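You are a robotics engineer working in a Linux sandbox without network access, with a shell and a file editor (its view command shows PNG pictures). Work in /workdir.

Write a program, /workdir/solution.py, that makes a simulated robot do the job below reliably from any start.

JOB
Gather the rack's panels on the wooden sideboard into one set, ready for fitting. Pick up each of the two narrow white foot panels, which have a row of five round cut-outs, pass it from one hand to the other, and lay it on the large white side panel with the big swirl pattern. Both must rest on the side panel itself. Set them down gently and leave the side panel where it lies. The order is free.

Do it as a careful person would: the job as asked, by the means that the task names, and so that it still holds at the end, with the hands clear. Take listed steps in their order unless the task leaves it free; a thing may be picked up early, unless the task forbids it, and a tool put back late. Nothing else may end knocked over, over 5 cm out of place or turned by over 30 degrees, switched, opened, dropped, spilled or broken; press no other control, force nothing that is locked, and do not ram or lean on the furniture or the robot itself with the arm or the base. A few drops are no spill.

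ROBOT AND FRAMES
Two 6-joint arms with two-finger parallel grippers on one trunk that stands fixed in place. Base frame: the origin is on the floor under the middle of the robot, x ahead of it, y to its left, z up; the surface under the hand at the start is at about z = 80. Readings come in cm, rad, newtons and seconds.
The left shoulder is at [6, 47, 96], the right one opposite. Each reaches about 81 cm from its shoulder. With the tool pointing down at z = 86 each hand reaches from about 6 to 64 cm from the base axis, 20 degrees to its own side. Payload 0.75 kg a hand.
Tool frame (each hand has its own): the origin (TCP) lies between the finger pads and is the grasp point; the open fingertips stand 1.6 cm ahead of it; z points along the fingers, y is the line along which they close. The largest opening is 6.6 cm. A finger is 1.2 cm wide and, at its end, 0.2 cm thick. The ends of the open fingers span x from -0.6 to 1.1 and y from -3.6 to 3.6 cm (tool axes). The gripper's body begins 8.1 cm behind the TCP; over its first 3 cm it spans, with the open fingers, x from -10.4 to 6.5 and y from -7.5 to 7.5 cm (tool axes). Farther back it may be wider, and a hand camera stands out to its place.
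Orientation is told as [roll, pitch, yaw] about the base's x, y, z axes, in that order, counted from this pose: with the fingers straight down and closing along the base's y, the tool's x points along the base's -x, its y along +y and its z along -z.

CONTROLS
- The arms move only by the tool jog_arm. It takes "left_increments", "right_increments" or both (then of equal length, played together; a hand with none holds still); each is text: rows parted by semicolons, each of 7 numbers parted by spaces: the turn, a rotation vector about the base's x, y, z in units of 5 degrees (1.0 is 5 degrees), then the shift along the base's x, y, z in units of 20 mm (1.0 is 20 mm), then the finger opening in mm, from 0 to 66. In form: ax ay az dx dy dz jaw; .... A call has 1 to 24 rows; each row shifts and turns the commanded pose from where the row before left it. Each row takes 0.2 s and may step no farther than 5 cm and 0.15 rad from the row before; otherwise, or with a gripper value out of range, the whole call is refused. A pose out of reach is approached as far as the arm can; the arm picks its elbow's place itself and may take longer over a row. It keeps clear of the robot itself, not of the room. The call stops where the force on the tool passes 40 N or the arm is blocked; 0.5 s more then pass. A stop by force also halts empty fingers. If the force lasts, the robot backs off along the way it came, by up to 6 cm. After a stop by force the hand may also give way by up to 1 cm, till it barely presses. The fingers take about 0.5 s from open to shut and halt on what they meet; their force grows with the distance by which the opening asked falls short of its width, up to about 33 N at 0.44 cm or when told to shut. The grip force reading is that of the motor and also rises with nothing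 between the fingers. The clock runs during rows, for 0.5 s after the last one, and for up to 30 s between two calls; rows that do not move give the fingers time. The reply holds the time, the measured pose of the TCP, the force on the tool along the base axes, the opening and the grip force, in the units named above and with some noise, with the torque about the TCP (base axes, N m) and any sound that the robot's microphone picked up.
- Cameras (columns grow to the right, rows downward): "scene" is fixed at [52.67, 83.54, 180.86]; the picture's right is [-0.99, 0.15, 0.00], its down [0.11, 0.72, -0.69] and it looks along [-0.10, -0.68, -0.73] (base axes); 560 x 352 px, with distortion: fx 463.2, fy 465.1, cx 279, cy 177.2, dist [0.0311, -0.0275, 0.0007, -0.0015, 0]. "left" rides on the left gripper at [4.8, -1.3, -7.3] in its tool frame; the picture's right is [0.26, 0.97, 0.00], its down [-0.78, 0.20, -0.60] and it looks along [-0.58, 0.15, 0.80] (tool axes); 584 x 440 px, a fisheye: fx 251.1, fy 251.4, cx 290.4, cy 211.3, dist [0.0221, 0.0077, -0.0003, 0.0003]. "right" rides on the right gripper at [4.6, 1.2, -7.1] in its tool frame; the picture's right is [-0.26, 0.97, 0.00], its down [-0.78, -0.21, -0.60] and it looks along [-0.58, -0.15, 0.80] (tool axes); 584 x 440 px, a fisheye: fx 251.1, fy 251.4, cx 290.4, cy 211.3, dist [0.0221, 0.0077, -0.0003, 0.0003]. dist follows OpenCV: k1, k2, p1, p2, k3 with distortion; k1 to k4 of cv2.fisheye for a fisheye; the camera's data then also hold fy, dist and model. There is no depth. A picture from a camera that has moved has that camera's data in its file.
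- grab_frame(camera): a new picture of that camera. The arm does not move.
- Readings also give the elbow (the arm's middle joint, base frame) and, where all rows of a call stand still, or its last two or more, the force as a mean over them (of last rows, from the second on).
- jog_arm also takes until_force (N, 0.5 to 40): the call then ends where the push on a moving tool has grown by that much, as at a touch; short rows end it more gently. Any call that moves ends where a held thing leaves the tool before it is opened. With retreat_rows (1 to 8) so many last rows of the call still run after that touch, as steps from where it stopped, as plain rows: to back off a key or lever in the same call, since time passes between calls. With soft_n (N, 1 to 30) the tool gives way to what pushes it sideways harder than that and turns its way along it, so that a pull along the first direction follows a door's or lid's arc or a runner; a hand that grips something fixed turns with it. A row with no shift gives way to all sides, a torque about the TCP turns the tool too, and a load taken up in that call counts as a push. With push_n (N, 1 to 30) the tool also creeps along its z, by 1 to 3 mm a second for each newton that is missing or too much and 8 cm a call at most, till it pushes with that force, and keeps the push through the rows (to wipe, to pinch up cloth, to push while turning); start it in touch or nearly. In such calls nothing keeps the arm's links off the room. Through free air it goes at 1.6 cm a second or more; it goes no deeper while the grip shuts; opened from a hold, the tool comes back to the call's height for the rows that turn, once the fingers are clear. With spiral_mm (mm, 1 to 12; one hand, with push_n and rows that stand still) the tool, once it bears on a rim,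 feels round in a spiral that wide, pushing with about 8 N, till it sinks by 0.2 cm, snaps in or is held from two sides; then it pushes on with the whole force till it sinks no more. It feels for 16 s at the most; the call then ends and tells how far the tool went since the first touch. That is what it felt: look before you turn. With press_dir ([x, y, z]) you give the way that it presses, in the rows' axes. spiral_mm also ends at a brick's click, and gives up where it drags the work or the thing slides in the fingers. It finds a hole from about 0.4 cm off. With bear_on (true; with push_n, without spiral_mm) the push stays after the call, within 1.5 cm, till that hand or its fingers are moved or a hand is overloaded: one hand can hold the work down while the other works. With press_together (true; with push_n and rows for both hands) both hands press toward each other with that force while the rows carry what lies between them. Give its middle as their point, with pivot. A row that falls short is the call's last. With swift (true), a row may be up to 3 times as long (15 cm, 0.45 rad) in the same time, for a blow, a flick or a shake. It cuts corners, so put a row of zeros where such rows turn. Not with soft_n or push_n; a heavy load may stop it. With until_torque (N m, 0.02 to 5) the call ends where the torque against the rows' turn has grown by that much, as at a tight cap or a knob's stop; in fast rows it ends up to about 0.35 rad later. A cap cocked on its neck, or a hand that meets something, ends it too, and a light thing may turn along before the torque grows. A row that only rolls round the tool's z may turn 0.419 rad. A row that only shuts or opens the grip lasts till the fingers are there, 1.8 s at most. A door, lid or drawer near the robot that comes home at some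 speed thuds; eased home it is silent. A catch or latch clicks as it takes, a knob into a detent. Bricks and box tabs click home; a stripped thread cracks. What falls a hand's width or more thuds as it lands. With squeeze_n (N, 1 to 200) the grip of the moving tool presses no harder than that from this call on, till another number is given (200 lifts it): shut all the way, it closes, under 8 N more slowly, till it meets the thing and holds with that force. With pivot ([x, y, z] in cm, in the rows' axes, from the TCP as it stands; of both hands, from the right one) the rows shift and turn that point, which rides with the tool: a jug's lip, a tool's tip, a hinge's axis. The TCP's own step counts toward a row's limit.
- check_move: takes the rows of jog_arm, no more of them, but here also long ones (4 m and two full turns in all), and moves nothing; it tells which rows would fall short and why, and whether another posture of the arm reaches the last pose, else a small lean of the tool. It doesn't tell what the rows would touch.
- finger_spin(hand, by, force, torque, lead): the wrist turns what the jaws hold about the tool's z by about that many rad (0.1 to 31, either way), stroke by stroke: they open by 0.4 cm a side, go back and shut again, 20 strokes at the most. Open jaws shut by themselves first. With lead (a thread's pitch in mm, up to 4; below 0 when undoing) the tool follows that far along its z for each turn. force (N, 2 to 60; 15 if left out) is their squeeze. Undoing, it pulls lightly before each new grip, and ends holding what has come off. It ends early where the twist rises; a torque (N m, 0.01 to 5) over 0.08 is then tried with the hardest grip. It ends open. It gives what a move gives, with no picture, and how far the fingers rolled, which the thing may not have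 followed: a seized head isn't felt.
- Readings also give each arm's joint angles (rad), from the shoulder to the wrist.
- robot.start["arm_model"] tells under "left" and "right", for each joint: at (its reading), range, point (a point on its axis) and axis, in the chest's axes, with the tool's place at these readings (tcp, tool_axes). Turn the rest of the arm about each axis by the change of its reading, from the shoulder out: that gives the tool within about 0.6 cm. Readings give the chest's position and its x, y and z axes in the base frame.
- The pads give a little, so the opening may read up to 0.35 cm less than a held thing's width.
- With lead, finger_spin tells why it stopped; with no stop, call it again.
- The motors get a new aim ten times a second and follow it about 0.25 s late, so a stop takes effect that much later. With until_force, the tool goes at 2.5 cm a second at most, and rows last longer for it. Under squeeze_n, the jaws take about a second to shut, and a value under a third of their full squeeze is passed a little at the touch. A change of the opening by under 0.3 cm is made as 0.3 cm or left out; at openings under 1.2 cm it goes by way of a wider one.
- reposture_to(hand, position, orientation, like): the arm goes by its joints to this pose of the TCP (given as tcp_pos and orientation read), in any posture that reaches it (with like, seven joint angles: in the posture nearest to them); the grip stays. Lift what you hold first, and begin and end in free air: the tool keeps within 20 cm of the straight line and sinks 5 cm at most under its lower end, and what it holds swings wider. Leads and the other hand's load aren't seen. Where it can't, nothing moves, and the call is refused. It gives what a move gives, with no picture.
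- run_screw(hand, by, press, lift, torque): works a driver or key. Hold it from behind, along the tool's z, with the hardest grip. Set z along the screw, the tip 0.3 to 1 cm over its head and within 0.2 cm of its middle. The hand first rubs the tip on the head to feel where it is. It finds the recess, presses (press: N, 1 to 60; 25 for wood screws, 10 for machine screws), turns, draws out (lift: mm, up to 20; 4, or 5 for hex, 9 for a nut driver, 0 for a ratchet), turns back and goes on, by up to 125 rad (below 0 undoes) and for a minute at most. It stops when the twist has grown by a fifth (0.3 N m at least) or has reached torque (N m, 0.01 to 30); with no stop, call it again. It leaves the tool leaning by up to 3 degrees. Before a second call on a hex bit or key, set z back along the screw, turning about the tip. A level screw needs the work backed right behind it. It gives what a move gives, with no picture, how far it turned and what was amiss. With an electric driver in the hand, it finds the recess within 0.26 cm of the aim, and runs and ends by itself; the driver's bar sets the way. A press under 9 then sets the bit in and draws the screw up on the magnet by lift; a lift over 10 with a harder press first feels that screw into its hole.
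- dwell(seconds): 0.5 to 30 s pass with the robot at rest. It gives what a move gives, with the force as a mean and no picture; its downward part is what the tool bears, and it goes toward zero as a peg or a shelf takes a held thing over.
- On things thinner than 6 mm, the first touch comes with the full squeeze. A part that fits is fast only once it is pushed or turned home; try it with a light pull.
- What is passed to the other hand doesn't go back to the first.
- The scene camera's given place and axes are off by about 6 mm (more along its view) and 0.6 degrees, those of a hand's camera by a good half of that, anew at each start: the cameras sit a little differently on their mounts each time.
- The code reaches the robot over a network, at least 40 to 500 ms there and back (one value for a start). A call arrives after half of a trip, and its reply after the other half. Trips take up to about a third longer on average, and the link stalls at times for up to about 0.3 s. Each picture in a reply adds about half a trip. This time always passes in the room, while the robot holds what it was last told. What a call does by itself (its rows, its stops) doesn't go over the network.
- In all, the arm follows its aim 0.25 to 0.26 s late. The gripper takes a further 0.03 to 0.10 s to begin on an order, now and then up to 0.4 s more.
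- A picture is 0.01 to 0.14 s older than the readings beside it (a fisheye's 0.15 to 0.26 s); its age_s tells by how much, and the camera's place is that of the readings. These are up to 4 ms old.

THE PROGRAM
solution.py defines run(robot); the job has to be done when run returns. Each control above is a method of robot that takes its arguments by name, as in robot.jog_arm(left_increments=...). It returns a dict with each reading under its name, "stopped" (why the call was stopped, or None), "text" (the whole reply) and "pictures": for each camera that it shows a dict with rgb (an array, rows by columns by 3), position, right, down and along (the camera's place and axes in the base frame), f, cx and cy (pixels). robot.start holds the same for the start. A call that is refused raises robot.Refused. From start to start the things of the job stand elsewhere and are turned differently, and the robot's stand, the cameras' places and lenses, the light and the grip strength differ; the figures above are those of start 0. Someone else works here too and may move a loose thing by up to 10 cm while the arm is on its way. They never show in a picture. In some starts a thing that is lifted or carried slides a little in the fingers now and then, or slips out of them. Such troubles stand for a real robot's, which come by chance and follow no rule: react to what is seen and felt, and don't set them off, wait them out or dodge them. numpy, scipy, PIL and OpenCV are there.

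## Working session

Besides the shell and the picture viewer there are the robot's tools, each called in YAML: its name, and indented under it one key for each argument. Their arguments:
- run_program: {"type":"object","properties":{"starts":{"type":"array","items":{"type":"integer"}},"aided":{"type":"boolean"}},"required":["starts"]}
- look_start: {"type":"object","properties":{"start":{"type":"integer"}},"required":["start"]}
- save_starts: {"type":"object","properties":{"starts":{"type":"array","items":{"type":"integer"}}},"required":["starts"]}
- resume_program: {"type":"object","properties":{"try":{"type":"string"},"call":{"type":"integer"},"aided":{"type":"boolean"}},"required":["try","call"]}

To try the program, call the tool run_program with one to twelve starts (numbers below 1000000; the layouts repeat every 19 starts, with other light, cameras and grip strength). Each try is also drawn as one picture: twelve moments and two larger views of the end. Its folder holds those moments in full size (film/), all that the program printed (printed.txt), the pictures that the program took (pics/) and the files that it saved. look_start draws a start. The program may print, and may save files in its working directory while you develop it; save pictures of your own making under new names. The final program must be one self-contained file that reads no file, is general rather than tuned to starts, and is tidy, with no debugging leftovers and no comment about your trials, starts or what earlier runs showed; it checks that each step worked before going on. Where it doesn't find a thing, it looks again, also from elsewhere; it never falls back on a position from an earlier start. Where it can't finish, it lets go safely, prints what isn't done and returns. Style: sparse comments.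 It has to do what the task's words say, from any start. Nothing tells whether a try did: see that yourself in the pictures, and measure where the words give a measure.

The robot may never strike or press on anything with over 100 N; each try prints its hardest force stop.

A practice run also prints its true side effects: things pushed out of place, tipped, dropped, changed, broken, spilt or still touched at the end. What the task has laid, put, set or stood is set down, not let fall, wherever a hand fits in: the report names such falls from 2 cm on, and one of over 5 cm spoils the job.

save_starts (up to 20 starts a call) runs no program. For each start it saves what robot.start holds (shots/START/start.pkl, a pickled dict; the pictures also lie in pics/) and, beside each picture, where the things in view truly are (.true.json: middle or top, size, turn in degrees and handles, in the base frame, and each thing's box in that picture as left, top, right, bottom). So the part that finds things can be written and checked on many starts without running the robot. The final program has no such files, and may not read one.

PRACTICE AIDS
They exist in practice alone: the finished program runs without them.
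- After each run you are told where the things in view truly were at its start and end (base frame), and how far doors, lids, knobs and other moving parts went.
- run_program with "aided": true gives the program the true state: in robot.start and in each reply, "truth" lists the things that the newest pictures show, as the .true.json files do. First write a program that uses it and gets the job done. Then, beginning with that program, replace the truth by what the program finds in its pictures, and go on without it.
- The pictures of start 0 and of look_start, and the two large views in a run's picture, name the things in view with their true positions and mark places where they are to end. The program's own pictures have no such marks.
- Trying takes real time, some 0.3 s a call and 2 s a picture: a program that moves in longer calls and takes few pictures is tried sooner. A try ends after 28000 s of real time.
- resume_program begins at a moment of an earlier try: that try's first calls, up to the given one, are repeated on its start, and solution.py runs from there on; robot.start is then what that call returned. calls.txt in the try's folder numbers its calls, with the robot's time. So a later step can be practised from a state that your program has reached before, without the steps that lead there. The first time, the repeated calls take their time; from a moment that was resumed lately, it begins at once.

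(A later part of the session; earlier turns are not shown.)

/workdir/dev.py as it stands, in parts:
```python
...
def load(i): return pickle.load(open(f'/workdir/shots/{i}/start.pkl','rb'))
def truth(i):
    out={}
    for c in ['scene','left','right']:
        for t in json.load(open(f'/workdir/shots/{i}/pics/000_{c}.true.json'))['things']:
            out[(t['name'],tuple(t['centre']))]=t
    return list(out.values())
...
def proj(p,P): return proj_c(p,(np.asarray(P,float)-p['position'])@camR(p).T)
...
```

View /workdir/tmp/a.png

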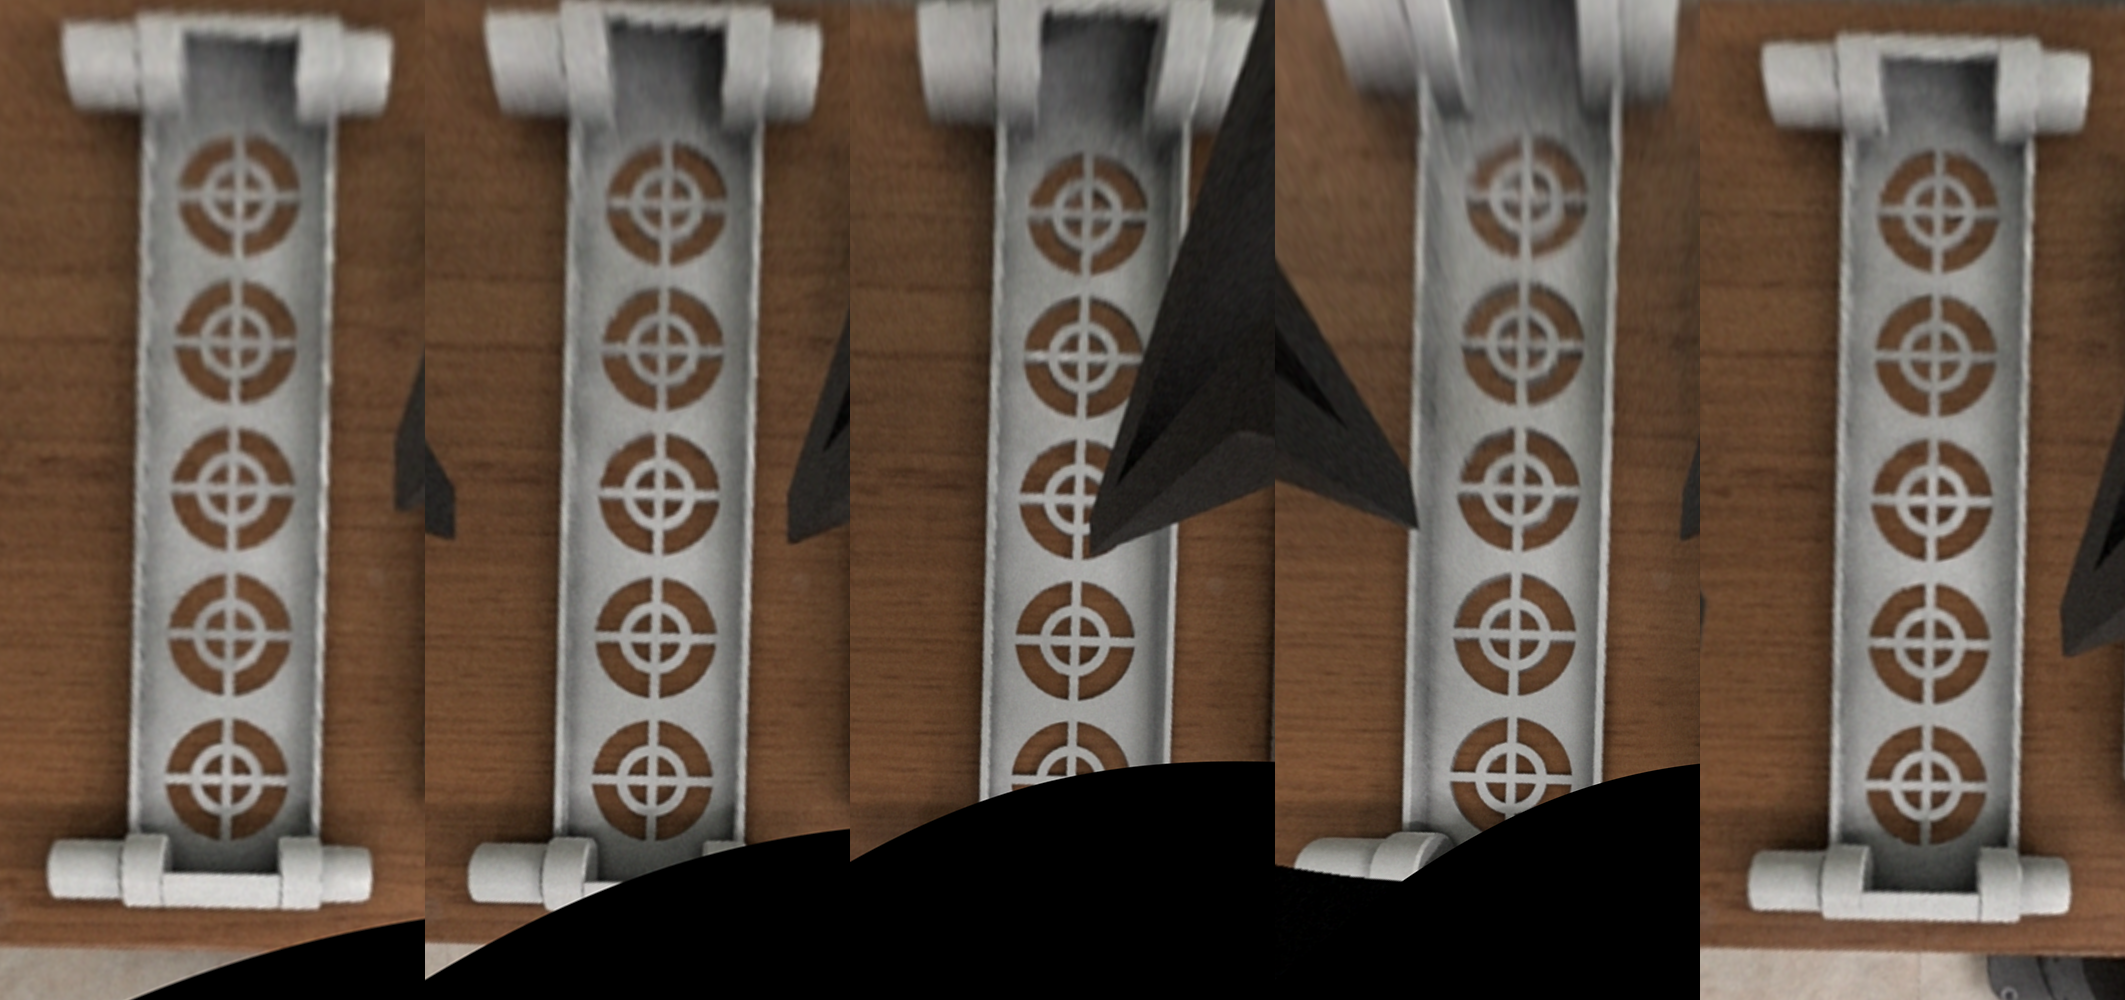

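```bash
cd /workdir && cat > fitdev.py <<'EOF'
from dev import *
from scipy.spatial.transform import Rotation as Rot
from scipy.optimize import least_squares
from scipy.ndimage import map_coordinates, gaussian_filter
def hole_sd(u,v,par):
    sp,R,r1,r0,w=par
    k=np.clip(np.round(u/sp),-2,2); a=u-k*sp; r=np.hypot(a,v)
    d=np.minimum(R-r,np.maximum(r-r1,r0-r))
    return np.minimum(d,np.minimum(abs(a),abs(v))-w/2)
def pose(x,T0):
    T=np.eye(4);T[:3,:3]=Rot.from_rotvec(x[:3]).as_matrix();T[:3,3]=x[3:6];return T0@T
def ap(T,P): return P@T[:3,:3].T+T[:3,3]
def fit(p,T0,par,free=False,dof=6):
    g=p['rgb'].min(2).astype(float); mx=p['rgb'].max(2).astype(float)
    U,V=np.meshgrid(np.arange(-14.6,14.6,0.08),np.arange(-2.6,2.61,0.08)); U=U.ravel();V=V.ravel()
    P=np.c_[U,V,0*U]; k=np.clip(np.round(U/par[0]),-2,2)
    x=np.zeros(6); par=np.array(par,float)
    for s in [0.5,0.25,0.12,0.08]:
        uv=proj(p,ap(pose(x,T0),P))
        ok=(uv[:,0]>2)&(uv[:,1]>2)&(uv[:,0]<g.shape[1]-3)&(uv[:,1]<g.shape[0]-3)
        dark=cv2.dilate(((mx<70)&(mx-g<18)).astype(np.uint8),np.ones((7,7)))
        ok&=map_coordinates(dark,uv.T[::-1],order=0)==0
        dist=np.linalg.norm(T0[:3,3]-p['position'])
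        gs=gaussian_filter(g,max(0.01,(s-0.08)*p['f']/dist))
        def res(z):
            xx=z[:6].copy()
            if dof==3: xx[[0,1,5]]=0
            pp=par if len(z)==6 else (np.r_[par[0],z[6:]] if dof==6 else np.r_[z[6],par[1:]*z[6]/par[0]])
            t=np.tanh(hole_sd(U[ok],V[ok],pp)/s)
            i=map_coordinates(gs,proj(p,ap(pose(xx,T0),P[ok])).T[::-1],order=1,mode='nearest')
            out=[]
            for j in range(-2,3):
                m=k[ok]==j
                if m.sum()<200: continue
                a=i[m]-i[m].mean(); b=t[m]-t[m].mean()
                out.append(a/(a.std()+1)+b/b.std())
            return np.concatenate(out)
        z0=x if not(free and s<0.1) else (np.r_[x,par[1:]] if dof==6 else np.r_[x,par[0]])
        r=least_squares(res,z0,x_scale=np.r_[[.05]*3,[.5]*3,[.1]*(len(z0)-6)],diff_step=None,max_nfev=25)
        x=r.x[:6].copy()
        if dof==3: x[[0,1,5]]=0
    return pose(x,T0),r.x[6:],np.sqrt(np.mean(r.fun**2))
def flat(x,y,z,yaw):
    T=np.eye(4);T[:3,:3]=Rot.from_euler('z',yaw,degrees=True).as_matrix();T[:3,3]=x,y,z;return T
def rectT(p,T,u0,u1,v0,v1,w,res):
    U,V=np.meshgrid(np.arange(u0,u1,res),np.arange(v1,v0,-res))
    uv=proj(p,ap(T,np.stack([U,V,0*U+w],-1))).astype(np.float32)
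    return cv2.remap(p['rgb'],uv[...,0],uv[...,1],cv2.INTER_CUBIC)
EOF
python3 -c "
from fitdev import *
log=pickle.load(open('runs/002_start0/log.pkl','rb'))
P=[list(r['pictures'].values())[0] for r in log]
par=[5.85,2.45,1.3,0.95,0.35]
Ts={}
for i in [0,1,2,3,4,5,6,7,8,9,10]:
    T,pp,e=fit(P[i],flat(47.8,30.4,80.2,-2),par,True)
    print(i,T[:3,3].round(2),np.degrees(Rot.from_matrix(T[:3,:3]).as_rotvec()).round(1),pp.round(3),round(e,2))
    Ts[i]=T
pickle.dump(Ts,open('tmp/Ts.pkl','wb'))
for i in [0,4,8,9,10,13,14,15]:
    d=load(i)
    t=[t for t in truth(i) if 'foot' in t['name'] and t['centre'][1]>10][0]
    T,pp,e=fit(d['pictures']['scene'],flat(*t['centre'][:2],80.2,t['yaw']-90),par,True,3)
    print(i,t['centre'],T[:3,3].round(2),pp,e)
"

```

```text
0 [48.54 29.71 80.04] [-0.6 -0.6 -1.3] [2.465 1.487 0.995 0.448] 0.33
1 [48.47 29.67 79.8 ] [-0.1 -0.6 -1.5] [2.472 1.484 1.013 0.434] 0.27
2 [48.36 29.75 79.65] [-0.  -0.5 -1.6] [2.473 1.474 1.02  0.422] 0.24
3 [48.63 29.32 80.01] [-0.1 -0.5 -1.7] [2.474 1.485 1.014 0.443] 0.33
4 [48.18 29.74 79.68] [-0.1 -0.7 -1.3] [2.474 1.488 1.011 0.431] 0.27
5 [48.08 29.54 79.68] [ 1.1 -1.2 -1.2] [2.488 1.479 1.03  0.418] 0.27
6 [47.61 29.4  79.71] [ 0.5 -1.  -1.4] [2.485 1.478 1.022 0.422] 0.31
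7 [48.37 28.95 80.03] [-0.1 -0.9 -1.3] [2.474 1.488 1.011 0.438] 0.28
8 [49.65 31.12 79.06] [-20.6  -4.4  -7.6] [2.213 3.1   2.412 0.163] 0.93
9 [53.63 32.82 75.87] [-20.2 -10.4 -10.9] [ 2.042 -3.098  1.736  0.08 ] 0.93
10 [48.44 29.61 80.1 ] [-0.2 -0.5 -1.3] [2.464 1.49  0.991 0.457] 0.32
0 [48.0, 30.5, 81.4] [48.67 29.27 80.2 ] [5.97303568] 0.4663397828704595
4 [54.2, 32.9, 81.4] [53.4 34.1 80.2] [5.97725917] 0.6525526202236117
8 [52.1, 30.5, 81.4] [51.68 31.4  80.2 ] [6.01700052] 0.48888218382101367
9 [49.1, 29.7, 81.4] [48.39 29.57 80.2 ] [5.99778079] 0.4100124699992949
10 [51.7, 35.4, 81.4] [52.03 34.09 80.2 ] [5.93799803] 0.47513188696444764
13 [45.2, 33.7, 81.4] [44.53 32.98 80.2 ] [6.00128081] 0.4545247185192614
14 [48.0, 35.5, 81.4] [48.23 35.44 80.2 ] [6.00532949] 0.4595733617469232
15 [51.8, 33.6, 81.4] [51.04 32.45 80.2 ] [5.93824038] 0.5978256191789955/workdir/fitdev.py:36: RuntimeWarning: invalid value encountered in divide
  out.append(a/(a.std()+1)+b/b.std())
```

```bash
cd /workdir && python3 -W ignore -c "
from fitdev import *
log=pickle.load(open('runs/002_start0/log.pkl','rb'))
P=[list(r['pictures'].values())[0] for r in log]
par=[6.0,2.535,1.52,1.04,0.44]
Ts=pickle.load(open('tmp/Ts.pkl','rb'))
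Ts[8]=Ts[7];Ts[9]=Ts[7]
for i in [0,1,2,3,4,5,6,7,8,9,10]:
    T,pp,e=fit(P[i],Ts[i],par,False)
    print(i,T[:3,3].round(2),np.degrees(Rot.from_matrix(T[:3,:3]).as_rotvec()).round(1),pp.round(3),round(e,2), 'cam in panel',ap(np.linalg.inv(T),P[i]['position']).round(2))
    Ts[i]=T
pickle.dump(Ts,open('tmp/Ts.pkl','wb'))
import matplotlib; matplotlib.use('Agg'); import matplotlib.pyplot as plt
fig,ax=plt.subplots(6,1,figsize=(16,14))
for a,i in zip(ax,[1,2,3,5,6,7]):
    v=np.arange(-8,8,0.02); u=np.r_[np.arange(-9.3,-8.7,0.05)]
    V,U=np.meshgrid(v,u)
    uv=proj(P[i],ap(Ts[i],np.stack([U,V,0*U],-1))).astype(np.float32)
    im=cv2.remap(P[i]['rgb'],uv[...,0],uv[...,1],cv2.INTER_CUBIC).mean(0)
    a.plot(v,im[:,2]);a.plot(v,im[:,0],'r');a.set_xticks(np.arange(-8,8,0.5));a.grid();a.set_title(str(ap(np.linalg.inv(Ts[i]),P[i]['position']).round(2)))
plt.tight_layout();plt.savefig('tmp/a.png',dpi=90)
"

```

```text
0 [48.89 29.74 79.32] [-0.6 -0.6 -1.3] [] 0.32 cam in panel [-13.45  -1.84  28.36]
1 [48.76 29.7  79.3 ] [-0.1 -0.6 -1.5] [] 0.26 cam in panel [-11.29  -1.65  20.46]
2 [48.6  29.69 79.27] [ 0.  -0.5 -1.6] [] 0.23 cam in panel [-9.44  2.35 15.47]
3 [48.97 29.42 79.7 ] [-0.  -0.5 -1.7] [] 0.31 cam in panel [-13.66  -4.31  12.72]
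4 [48.4  29.77 79.07] [-0.  -0.6 -1.3] [] 0.26 cam in panel [-8.45 -1.32 24.71]
5 [48.21 29.32 79.26] [ 0.3 -1.2 -1.2] [] 0.26 cam in panel [-5.03  8.61 17.12]
6 [47.8  29.11 79.33] [ 0.1 -1.  -1.4] [] 0.28 cam in panel [-7.47 11.38 15.47]
7 [48.73 29.09 79.5 ] [ 0.  -0.9 -1.3] [] 0.27 cam in panel [-13.93  -5.9   21.83]
8 [49.15 29.1  79.78] [ 0.4 -0.6 -1.2] [] 0.32 cam in panel [-15.32 -17.28  18.35]
9 [48.77 28.78 79.8 ] [ 0.2 -0.9 -1.4] [] 0.3 cam in panel [-15.18  -8.23  13.16]
10 [48.88 29.64 79.41] [-0.1 -0.5 -1.3] [] 0.32 cam in panel [-17.19  -1.57  27.33]Traceback (most recent call last):
  File "<string>", line 13, in <module>
    import matplotlib; matplotlib.use('Agg'); import matplotlib.pyplot as plt
    ^^^^^^^^^^^^^^^^^
ModuleNotFoundError: No module named 'matplotlib'
```

View /workdir/tmp/a.png

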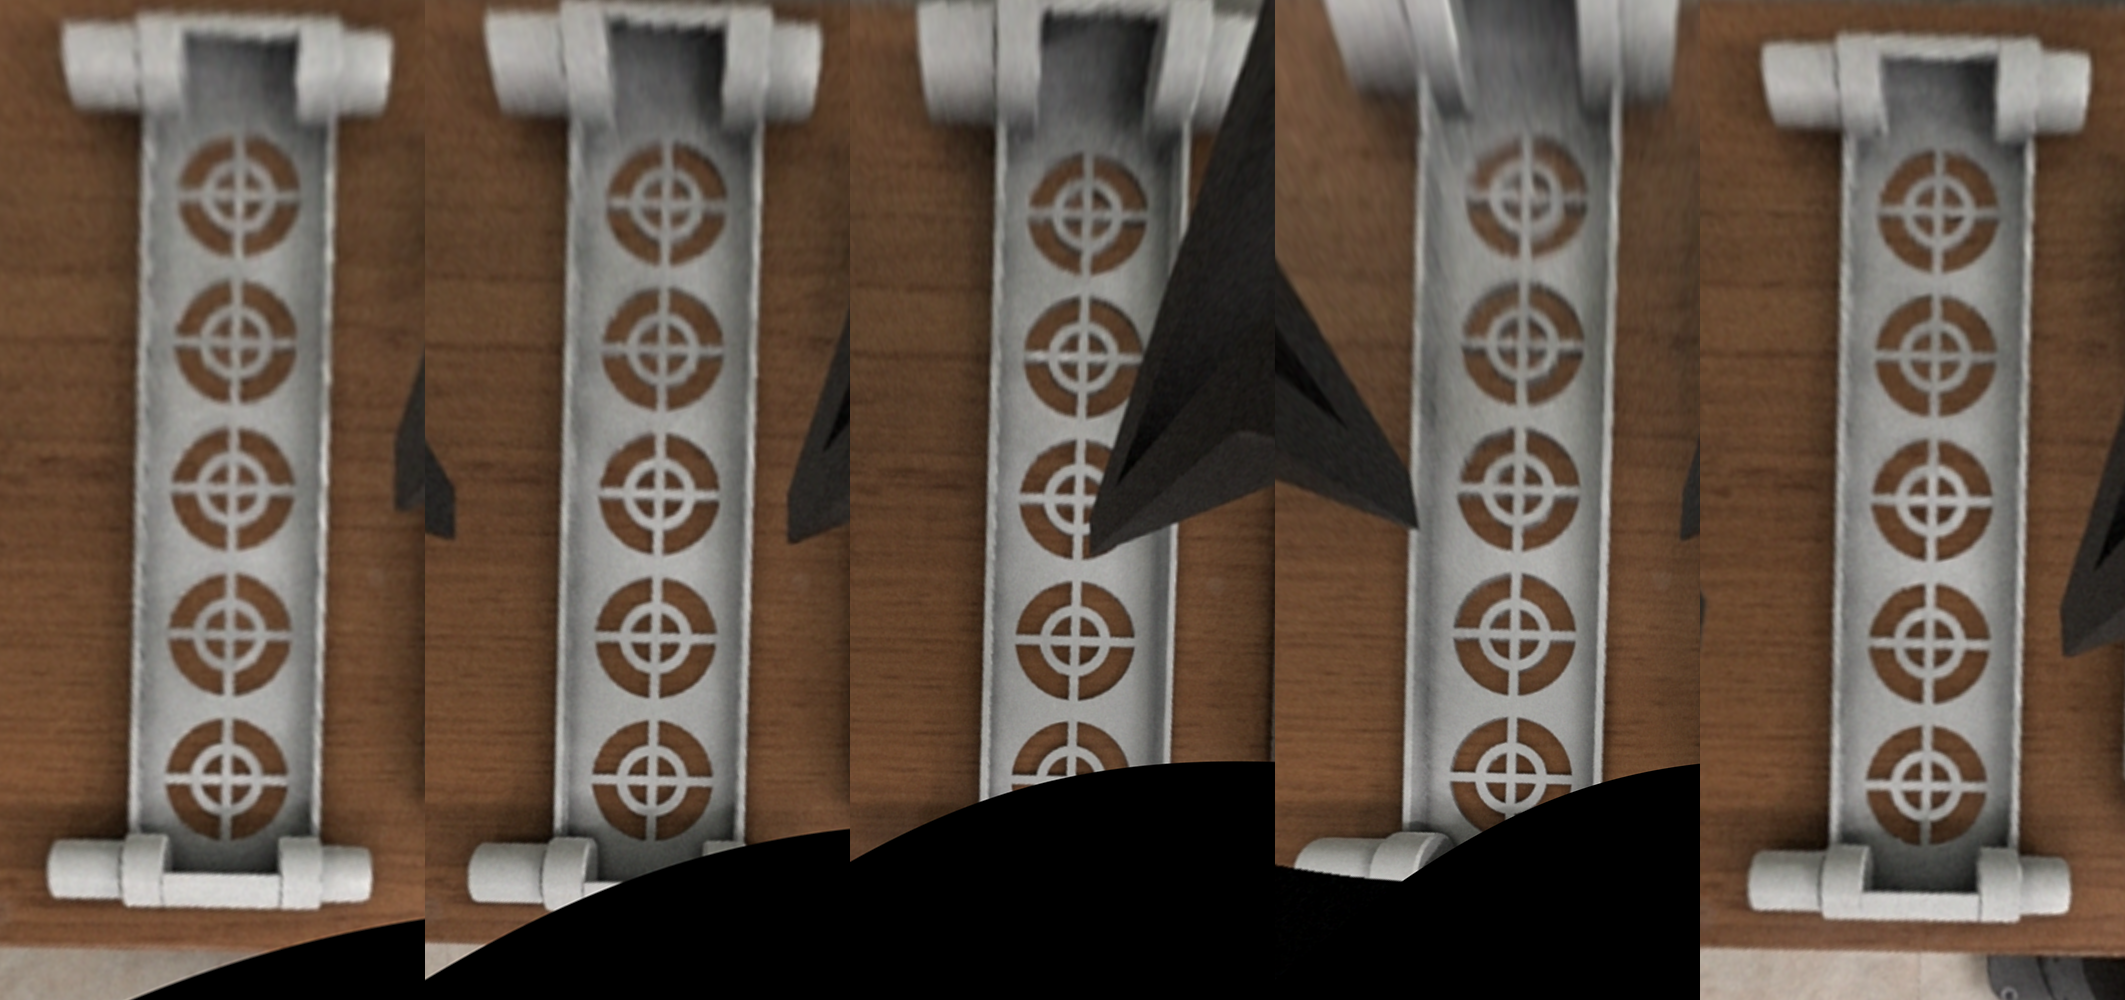

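```bash
cd /workdir && python3 -W ignore -c "
from fitdev import *
log=pickle.load(open('runs/002_start0/log.pkl','rb'))
P=[list(r['pictures'].values())[0] for r in log]
Ts=pickle.load(open('tmp/Ts.pkl','rb'))
rows=[]
for i in [1,2,3,4,5,6,7,8,9]:
    v=np.arange(-6,6,0.005); u=np.r_[np.arange(-9.3,-8.7,0.05)]
    V,U=np.meshgrid(v,u)
    uv=proj(P[i],ap(Ts[i],np.stack([U,V,0*U],-1))).astype(np.float32)
    im=cv2.remap(P[i]['rgb'],uv[...,0],uv[...,1],cv2.INTER_CUBIC).mean(0)
    c=ap(np.linalg.inv(Ts[i]),P[i]['position'])
    g=gaussian_filter(im[:,2],6); d=np.gradient(g)*200
    pk=[(round(v[k],2),int(d[k])) for k in range(1,len(v)-1) if abs(d[k])>40 and abs(d[k])>=np.abs(d[max(0,k-15):k+15]).max()]
    print(i,c.round(2),[(float(a),b) for a,b in pk])
    # cross-section image
    vv,ww=np.meshgrid(np.arange(-5,5,0.02),np.arange(3,-0.6,-0.02))
    v0=c[1]+(vv-c[1])*c[2]/(c[2]-ww)
    x=np.stack([np.interp(v0,v,im[:,k]) for k in range(3)],-1).astype(np.uint8)
    for w in [0,1,2]: cv2.line(x,(0,int((3-w)*50)),(500,int((3-w)*50)),(0,255,0),1)
    for w in [-3.5,3.5]: cv2.line(x,(int((5+w)*50),0),(int((5+w)*50),200),(0,255,0),1)
    rows.append(x)
cv2.imwrite('tmp/a.png',np.vstack([np.hstack(rows[k:k+3]) for k in (0,3,6)])[:,:,::-1])
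"

```

```text
1 [-11.29  -1.65  20.46] [(-4.45, -43), (-3.94, 844), (-3.63, -352), (-3.34, 46), (-3.05, 87), (-2.74, 68), (-2.41, 50), (2.99, -55), (3.22, -78), (3.54, 59), (3.78, 261), (4.1, -707)]
2 [-9.44  2.35 15.47] [(-4.23, 947), (-3.93, -548), (-3.45, 90), (-3.2, 117), (-2.98, 59), (-2.67, 63), (3.18, -115), (3.55, 387), (3.9, -921), (4.27, 40)]
3 [-13.66  -4.31  12.72] [(-4.27, -43), (-4.11, -50), (-3.81, 892), (-3.46, -544), (-3.18, 73), (-3.02, 69), (-2.85, 66), (-2.66, 85), (3.19, -109), (3.37, -89), (3.49, -97), (3.79, 83), (4.19, 280), (4.51, -839)]
4 [-8.45 -1.32 24.71] [(-4.44, -40), (-3.92, 608), (-3.62, -321), (-3.06, 53), (-2.85, 71), (-2.46, 59), (3.07, -69), (3.49, -73), (3.73, 245), (4.01, -555)]
5 [-5.03  8.61 17.12] [(-2.37, 267), (2.47, -52), (2.69, -59), (3.02, -63), (3.19, 316), (3.5, -636), (3.9, -164), (4.15, 49)]
6 [-7.47 11.38 15.47] [(-4.85, 624), (-4.52, -448), (-3.48, 207), (-2.91, 64), (-2.61, 56), (2.45, -51), (2.97, 225), (3.26, -673), (3.55, -45), (3.93, -222), (4.77, 41)]
7 [-13.93  -5.9   21.83] [(-4.19, -49), (-3.74, 537), (-3.41, -453), (-3.11, 79), (-2.91, 92), (-2.69, 70), (-2.35, 50), (3.17, -98), (3.35, -81), (3.72, 67), (3.97, 283), (4.29, -780), (4.52, 46)]
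8 [-15.32 -17.28  18.35] [(-3.96, 215), (-3.73, 54), (-2.99, 346), (-2.7, -210), (-2.29, 65), (1.49, -157), (1.87, -228)]
9 [-15.18  -8.23  13.16] [(-4.08, -79), (-3.9, 317), (-3.42, 650), (-3.13, -549), (-2.97, 135), (-2.6, 63), (-2.34, 56), (-0.32, -503)]
```

View /workdir/tmp/a.png

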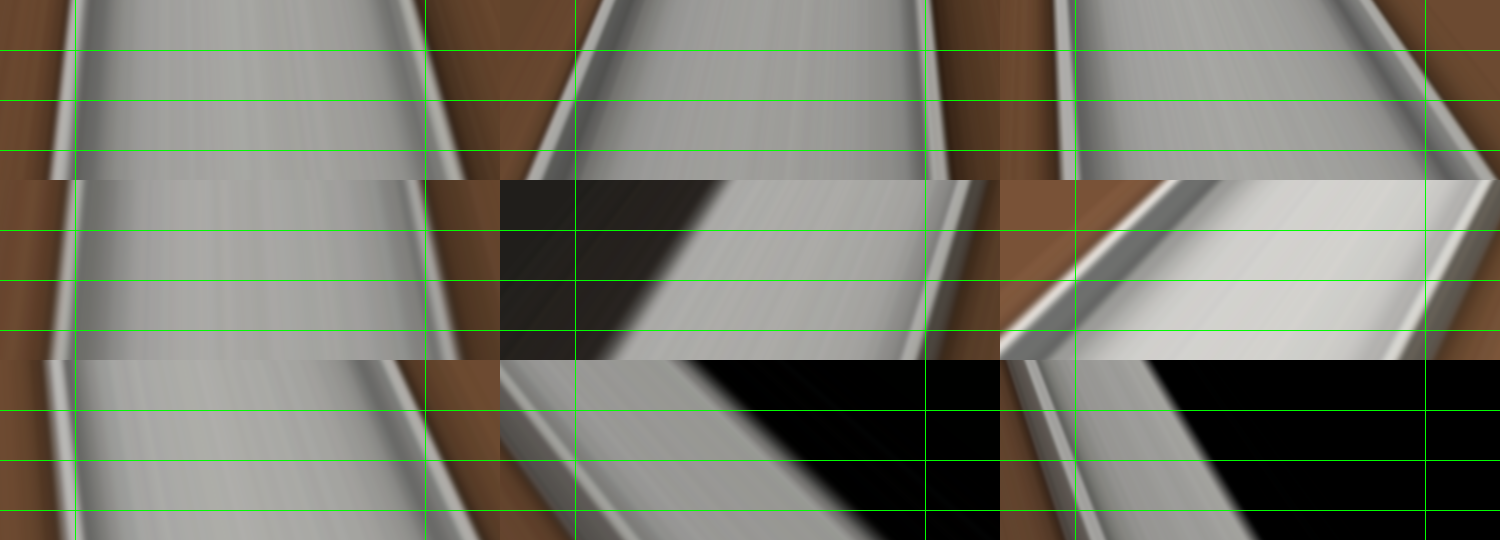

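```bash
cd /workdir && cat > mot.py <<'EOF'
import numpy as np
from scipy.spatial.transform import Rotation as Rot
R0=np.diag([-1.,1,-1])
def mk(p,R):
    T=np.eye(4);T[:3,:3]=R;T[:3,3]=p;return T
def rpy(r,p,y): return Rot.from_euler('xyz',[r,p,y]).as_matrix()@R0
def rv(R): return Rot.from_matrix(R).as_rotvec()
def ex(v): return Rot.from_rotvec(v).as_matrix()
inv=np.linalg.inv
J=[0,1,3,4,5,6]
class Kin:
    def __init__(s,st,h):
        m=st['arm_model'][h]
        s.at=np.array(m['at'])[J]; s.ax=np.array(m['axis'])[J]; s.ax/=np.linalg.norm(s.ax,axis=1,keepdims=True)
        c=np.array(st['chest position']); s.pt=np.array(m['point'])[J]+c
        s.T=mk(np.array(m['tcp'])+c,Rot.from_matrix(np.array(m['tool_axes']).T).as_matrix()); s.rng=np.array(m['range'])[J]
    def fk(s,q,jac=False):
        T=np.eye(4);A=[];P=[]
        for a,p,R in zip(s.ax,s.pt,ex(s.ax*(q-s.at)[:,None])):
            A.append(T[:3,:3]@a);P.append(T[:3,:3]@p+T[:3,3]);T=T@mk(p-R@p,R)
        T=T@s.T
        if jac: return T,np.vstack([np.cross(A,T[:3,3]-np.array(P)).T,np.array(A).T])
        return T
    def ik(s,T,q):
        q=q.copy()
        for _ in range(40):
            F,Jm=s.fk(q,True); e=np.r_[T[:3,3]-F[:3,3],rv(T[:3,:3]@F[:3,:3].T)]
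            if np.abs(e).max()<1e-5: break
            d=np.linalg.solve(Jm,e); q+=d*min(1,0.3/np.abs(d).max())
        return q
class Arm:
    def __init__(s,robot,h):
        s.r=robot;s.h=h;s.k=Kin(robot.start,h);s.read(robot.start);s.cmd=s.T.copy();s.jaw=66;s.log=[]
    def read(s,r):
        s.last=r;s.T=mk(r[s.h+'_tcp_pos'],rpy(*r[s.h+'_orientation']));s.q=np.array(r[s.h+'_joint angles'])[J];s.w=r[s.h+'_width']
    def go(s,T,jaw=None,v=3,w=0.12,hold=0,**kw):
        if jaw is not None: s.jaw=jaw
        dv=rv(T[:3,:3]@s.cmd[:3,:3].T);dp=T[:3,3]-s.cmd[:3,3]
        n=int(max(1,np.ceil(np.linalg.norm(dp)/v),np.ceil(np.linalg.norm(dv)/w)))
        row=' '.join('%.5f'%x for x in [*(np.degrees(dv)/5/n),*(dp/2/n),s.jaw])
        rows=[row]*n+['0 0 0 0 0 0 %g'%s.jaw]*hold
        q0=s.q.copy()
        while rows:
            r=s.r.jog_arm(**{s.h+'_increments':';'.join(rows[:24])},**kw);rows=rows[24:]
        s.cmd=T.copy();s.read(r)
        qc=s.k.ik(T,s.q);qm=s.k.ik(s.T,s.q)
        s.log.append((qc,qm,s.q.copy()))
        print(s.h[0],'t',r['t'],'cmd',T[:3,3].round(2),'err',(s.T[:3,3]-T[:3,3]).round(2),'dq',((s.q-q0)*1000).round().astype(int),'lag',((qc-qm)*1000).round().astype(int),'F',r[s.h+'_ft_force'],'w',s.w,r[s.h+'_gripper_force'],r['stopped'])
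        return r
    def fine(s,T,n=3,tol=0.12):
        for _ in range(n):
            e=T[:3,3]-s.T[:3,3]
            if np.linalg.norm(e)<tol: break
            s.go(mk(s.cmd[:3,3]+e,T[:3,:3]@s.T[:3,:3].T@s.cmd[:3,:3]),hold=1)
EOF
cat > solution.py <<'EOF'
import sys; sys.path.insert(0,'/workdir')
import pickle
from mot import *
import fitdev as fd
def run(robot):
    np.set_printoptions(suppress=True,linewidth=200)
    L=Arm(robot,'left');R=Arm(robot,'right');d=np.radians;log=[]
    def pic(a):
        a.read(robot.dwell(seconds=0.5)); r=robot.grab_frame(camera=a.h); p=r['pictures'][a.h]; p['tool']=a.T.copy(); p['w']=a.w; log.append(p)
        print('PIC',len(log)-1,[(t['centre'],t['yaw'],t['tilt']) for t in r['truth'] if 'foot' in t['name']])
        return p
    par=[6.0,2.535,1.52,1.04,0.44]
    L.go(mk([38,34,100],rpy(0,0,0)))
    for j in [66,40,20,0]:
        L.go(L.cmd,jaw=j,hold=3); p=pic(L)
    T,_,e=fd.fit(p,fd.flat(48.6,29.7,79.5,-1.3),par)
    for u,lean in [(-3,0),(-9,0),(-6,-25)]:
        def G(h): return T@mk([u,3.65,h],rpy(0,d(lean),0))@mk([0,0,-1.6],np.eye(3))
        L.go(G(4),jaw=24); L.fine(G(4)); p=pic(L)
        T,_,e=fd.fit(p,T,par); print('fit',T[:3,3],e)
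        L.go(mk(L.cmd[:3,3]+G(1.5)[:3,3]-L.T[:3,3],L.cmd[:3,:3]),v=1); L.fine(G(1.5),2); pic(L)
        for k in range(7):
            L.go(mk(L.cmd[:3,3]-[0,0,0.35],L.cmd[:3,:3]),hold=1); print('   h',(inv(T)@L.T@[0,0,1.6,1]).round(2))
        pic(L)
        L.go(L.cmd,jaw=0,hold=4); pic(L); c=L.cmd.copy()
        L.go(mk(L.cmd[:3,3]+[0,0,6],L.cmd[:3,:3]),v=1); p=pic(L)
        robot.dwell(seconds=10); pic(L)
        L.go(mk(c[:3,3]+[0,0,0.5],c[:3,:3]),v=0.7); L.go(L.cmd,jaw=24,hold=2); L.go(mk(L.cmd[:3,3]+[0,0,6],L.cmd[:3,:3]),v=1)
    pickle.dump((log,L.log),open('log.pkl','wb'))
EOF
```

```text
(no output)
```

run_program:
  starts: [0]
  aided: true

```text
start 0: the program ran to its end; ended at 160 s after 108 calls; force stops 2, the hardest at 42 N; side effects: none; picture: runs/003_start0/film.png
truly, at the start (base frame, cm): white foot panel middle [48.0, 30.5, 81.4], turned 90.0 degrees; white side panel middle [48.0, 5.0, 81.5], turned -180.0 degrees; white foot panel middle [53.8, -35.5, 81.5], turned 141.0 degrees; blue liner cloth middle [48.0, -28.8, 80.1], its own corners [[61.2, -53.7, 80.1], [60.8, -5.6, 80.1], [35.1, -4.6, 80.1], [35.5, -52.6, 80.1]], 100% lying open; top sideboard drawer middle [42.4, -15.0, 63.1], slid to 0.0 (shut 0.0, open 28.8); tape measure middle [60.0, 48.1, 83.3], turned -180.0 degrees
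truly, at the end (base frame, cm): white foot panel middle [50.1, 29.3, 81.4], turned 89.0 degrees; white side panel middle [48.0, 5.0, 81.5], turned -180.0 degrees; white foot panel middle [53.8, -35.5, 81.5], turned 141.0 degrees; tape measure middle [60.0, 48.1, 83.3], turned -180.0 degrees; blue liner cloth middle [48.0, -28.8, 80.1], its own corners [[61.2, -53.7, 80.1], [60.8, -5.6, 80.1], [35.1, -4.6, 80.1], [35.5, -52.6, 80.1]], 100% lying open; top sideboard drawer middle [42.4, -15.0, 63.1], slid to 0.0 (shut 0.0, open 28.8); left sideboard door middle [31.0, 30.9, 42.5], turned to 0.0 degrees (shut 0.0, open 108.0)
truly, parts that move: top sideboard drawer slides from 0 (shut) to 288 (open) mm: 0 at the start, 0 to 0 on the way, 0 at the end; left sideboard door turns from 0 (shut) to 108 (open) degrees: 0 at the start, 0 to 0 on the way, 0 at the end
ool passed its limit at 42 N (the readings are from after the stop); the commanded pose is now the measured one
PIC 17 [([50.3, 29.2, 81.4], 89.0, 0), ([53.8, -35.5, 81.5], 141.0, 0)]
l t 125.8 cmd [41.17 33.17 74.77] err [ 2.89 -2.99  7.87] dq [ 0  0  0 -1  0  3] lag [-34 182  14  57 -37  18] F [-2.6, 0.4, 6.4] w 2.35 0.0 None
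   h [-5.08  3.6   3.79  1.  ]
l t 126.9 cmd [41.17 33.17 74.42] err [ 2.97 -3.09  8.23] dq [ 0  0  0 -6 -5  9] lag [-35 192  12  59 -38  14] F [-3.4, 2.8, 9.4] w 2.35 0.0 None
   h [-4.99  3.52  3.86  1.  ]
l t 128.1 cmd [41.17 33.17 74.07] err [ 3.05 -3.08  8.53] dq [ 0  3  0 -5 -2  8] lag [-35 200  10  59 -41  13] F [-4.9, 2.5, 14.0] w 2.32 0.1 None
   h [-4.91  3.51  3.82  1.  ]
l t 129.2 cmd [41.17 33.17 73.72] err [ 3.19 -3.16  8.85] dq [ 0  2  0 -8 -5 11] lag [-35 208   8  65 -41  11] F [-3.7, 0.4, 16.8] w 2.29 0.0 None
   h [-4.75  3.43  3.84  1.  ]
l t 130.4 cmd [41.17 33.17 73.37] err [ 3.26 -3.18  9.2 ] dq [ 0  2  0 -7 -2  5] lag [-35 217   5  67 -45  13] F [-10.1, 5.1, 22.2] w 2.26 0.0 None
   h [-4.67  3.41  3.86  1.  ]
l t 131.5 cmd [41.17 33.17 73.02] err [ 3.4  -3.24  9.5 ] dq [  0   1  -2 -11  -3   9] lag [-36 224   2  73 -45  11] F [-11.8, 3.8, 26.2] w 2.22 0.0 None
   h [-4.52  3.34  3.86  1.  ]
l t 132.6 cmd [41.17 33.17 72.67] err [ 3.56 -3.29  9.85] dq [  0   2   0 -10  -5  10] lag [-35 233   0  78 -45   8] F [-10.6, 4.2, 28.2] w 2.19 0.0 None
   h [-4.35  3.3   3.89  1.  ]
PIC 18 [([51.1, 28.9, 81.4], 89.0, 0), ([53.8, -35.5, 81.5], 141.0, 0)]
l t 136.1 cmd [41.17 33.17 72.67] err [ 3.55 -3.33  9.25] dq [ 0 16  0 -7 -7  9] lag [-35 217   2  83 -39   2] F [-5.4, 3.7, 20.9] w 0.0 25.9 None
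PIC 19 [([51.0, 29.7, 81.4], 88.0, 0), ([53.8, -35.5, 81.5], 141.0, 0)]
l t 139.6 cmd [41.17 33.17 78.67] err [ 2.58 -2.78  6.22] dq [  -3  -82   -9  110   82 -157] lag [-32 129  39  51 -27  28] F [0.2, 0.0, -10.3] w 0.0 25.8 None
PIC 20 [([50.3, 30.0, 81.4], 88.0, 0), ([53.8, -35.5, 81.5], 141.0, 0)]
PIC 21 [([50.3, 30.0, 81.4], 88.0, 0), ([53.8, -35.5, 81.5], 141.0, 0)]
l t 155.8 cmd [41.17 33.17 73.17] err [ 3.19 -3.23  8.74] dq [  1  84  12 -85 -78 134] lag [-35 208   4  64 -37  12] F [-5.2, 1.7, 17.6] w 0.0 25.7 None
l t 158.1 cmd [41.17 33.17 73.17] err [ 3.5  -3.13  9.43] dq [ -1 -13   0 -12   8  -1] lag [-33 220   5  77 -47  14] F [-3.9, 3.1, 8.5] w 2.27 0.0 None
l t 160.0 cmd [41.17 33.17 79.17] err [ 2.54 -2.69  6.27] dq [   0  -76   -9  101   79 -138] lag [-33 129  40  54 -30  21] F [-0.4, 1.5, -8.8] w 2.4 0.0 None
```

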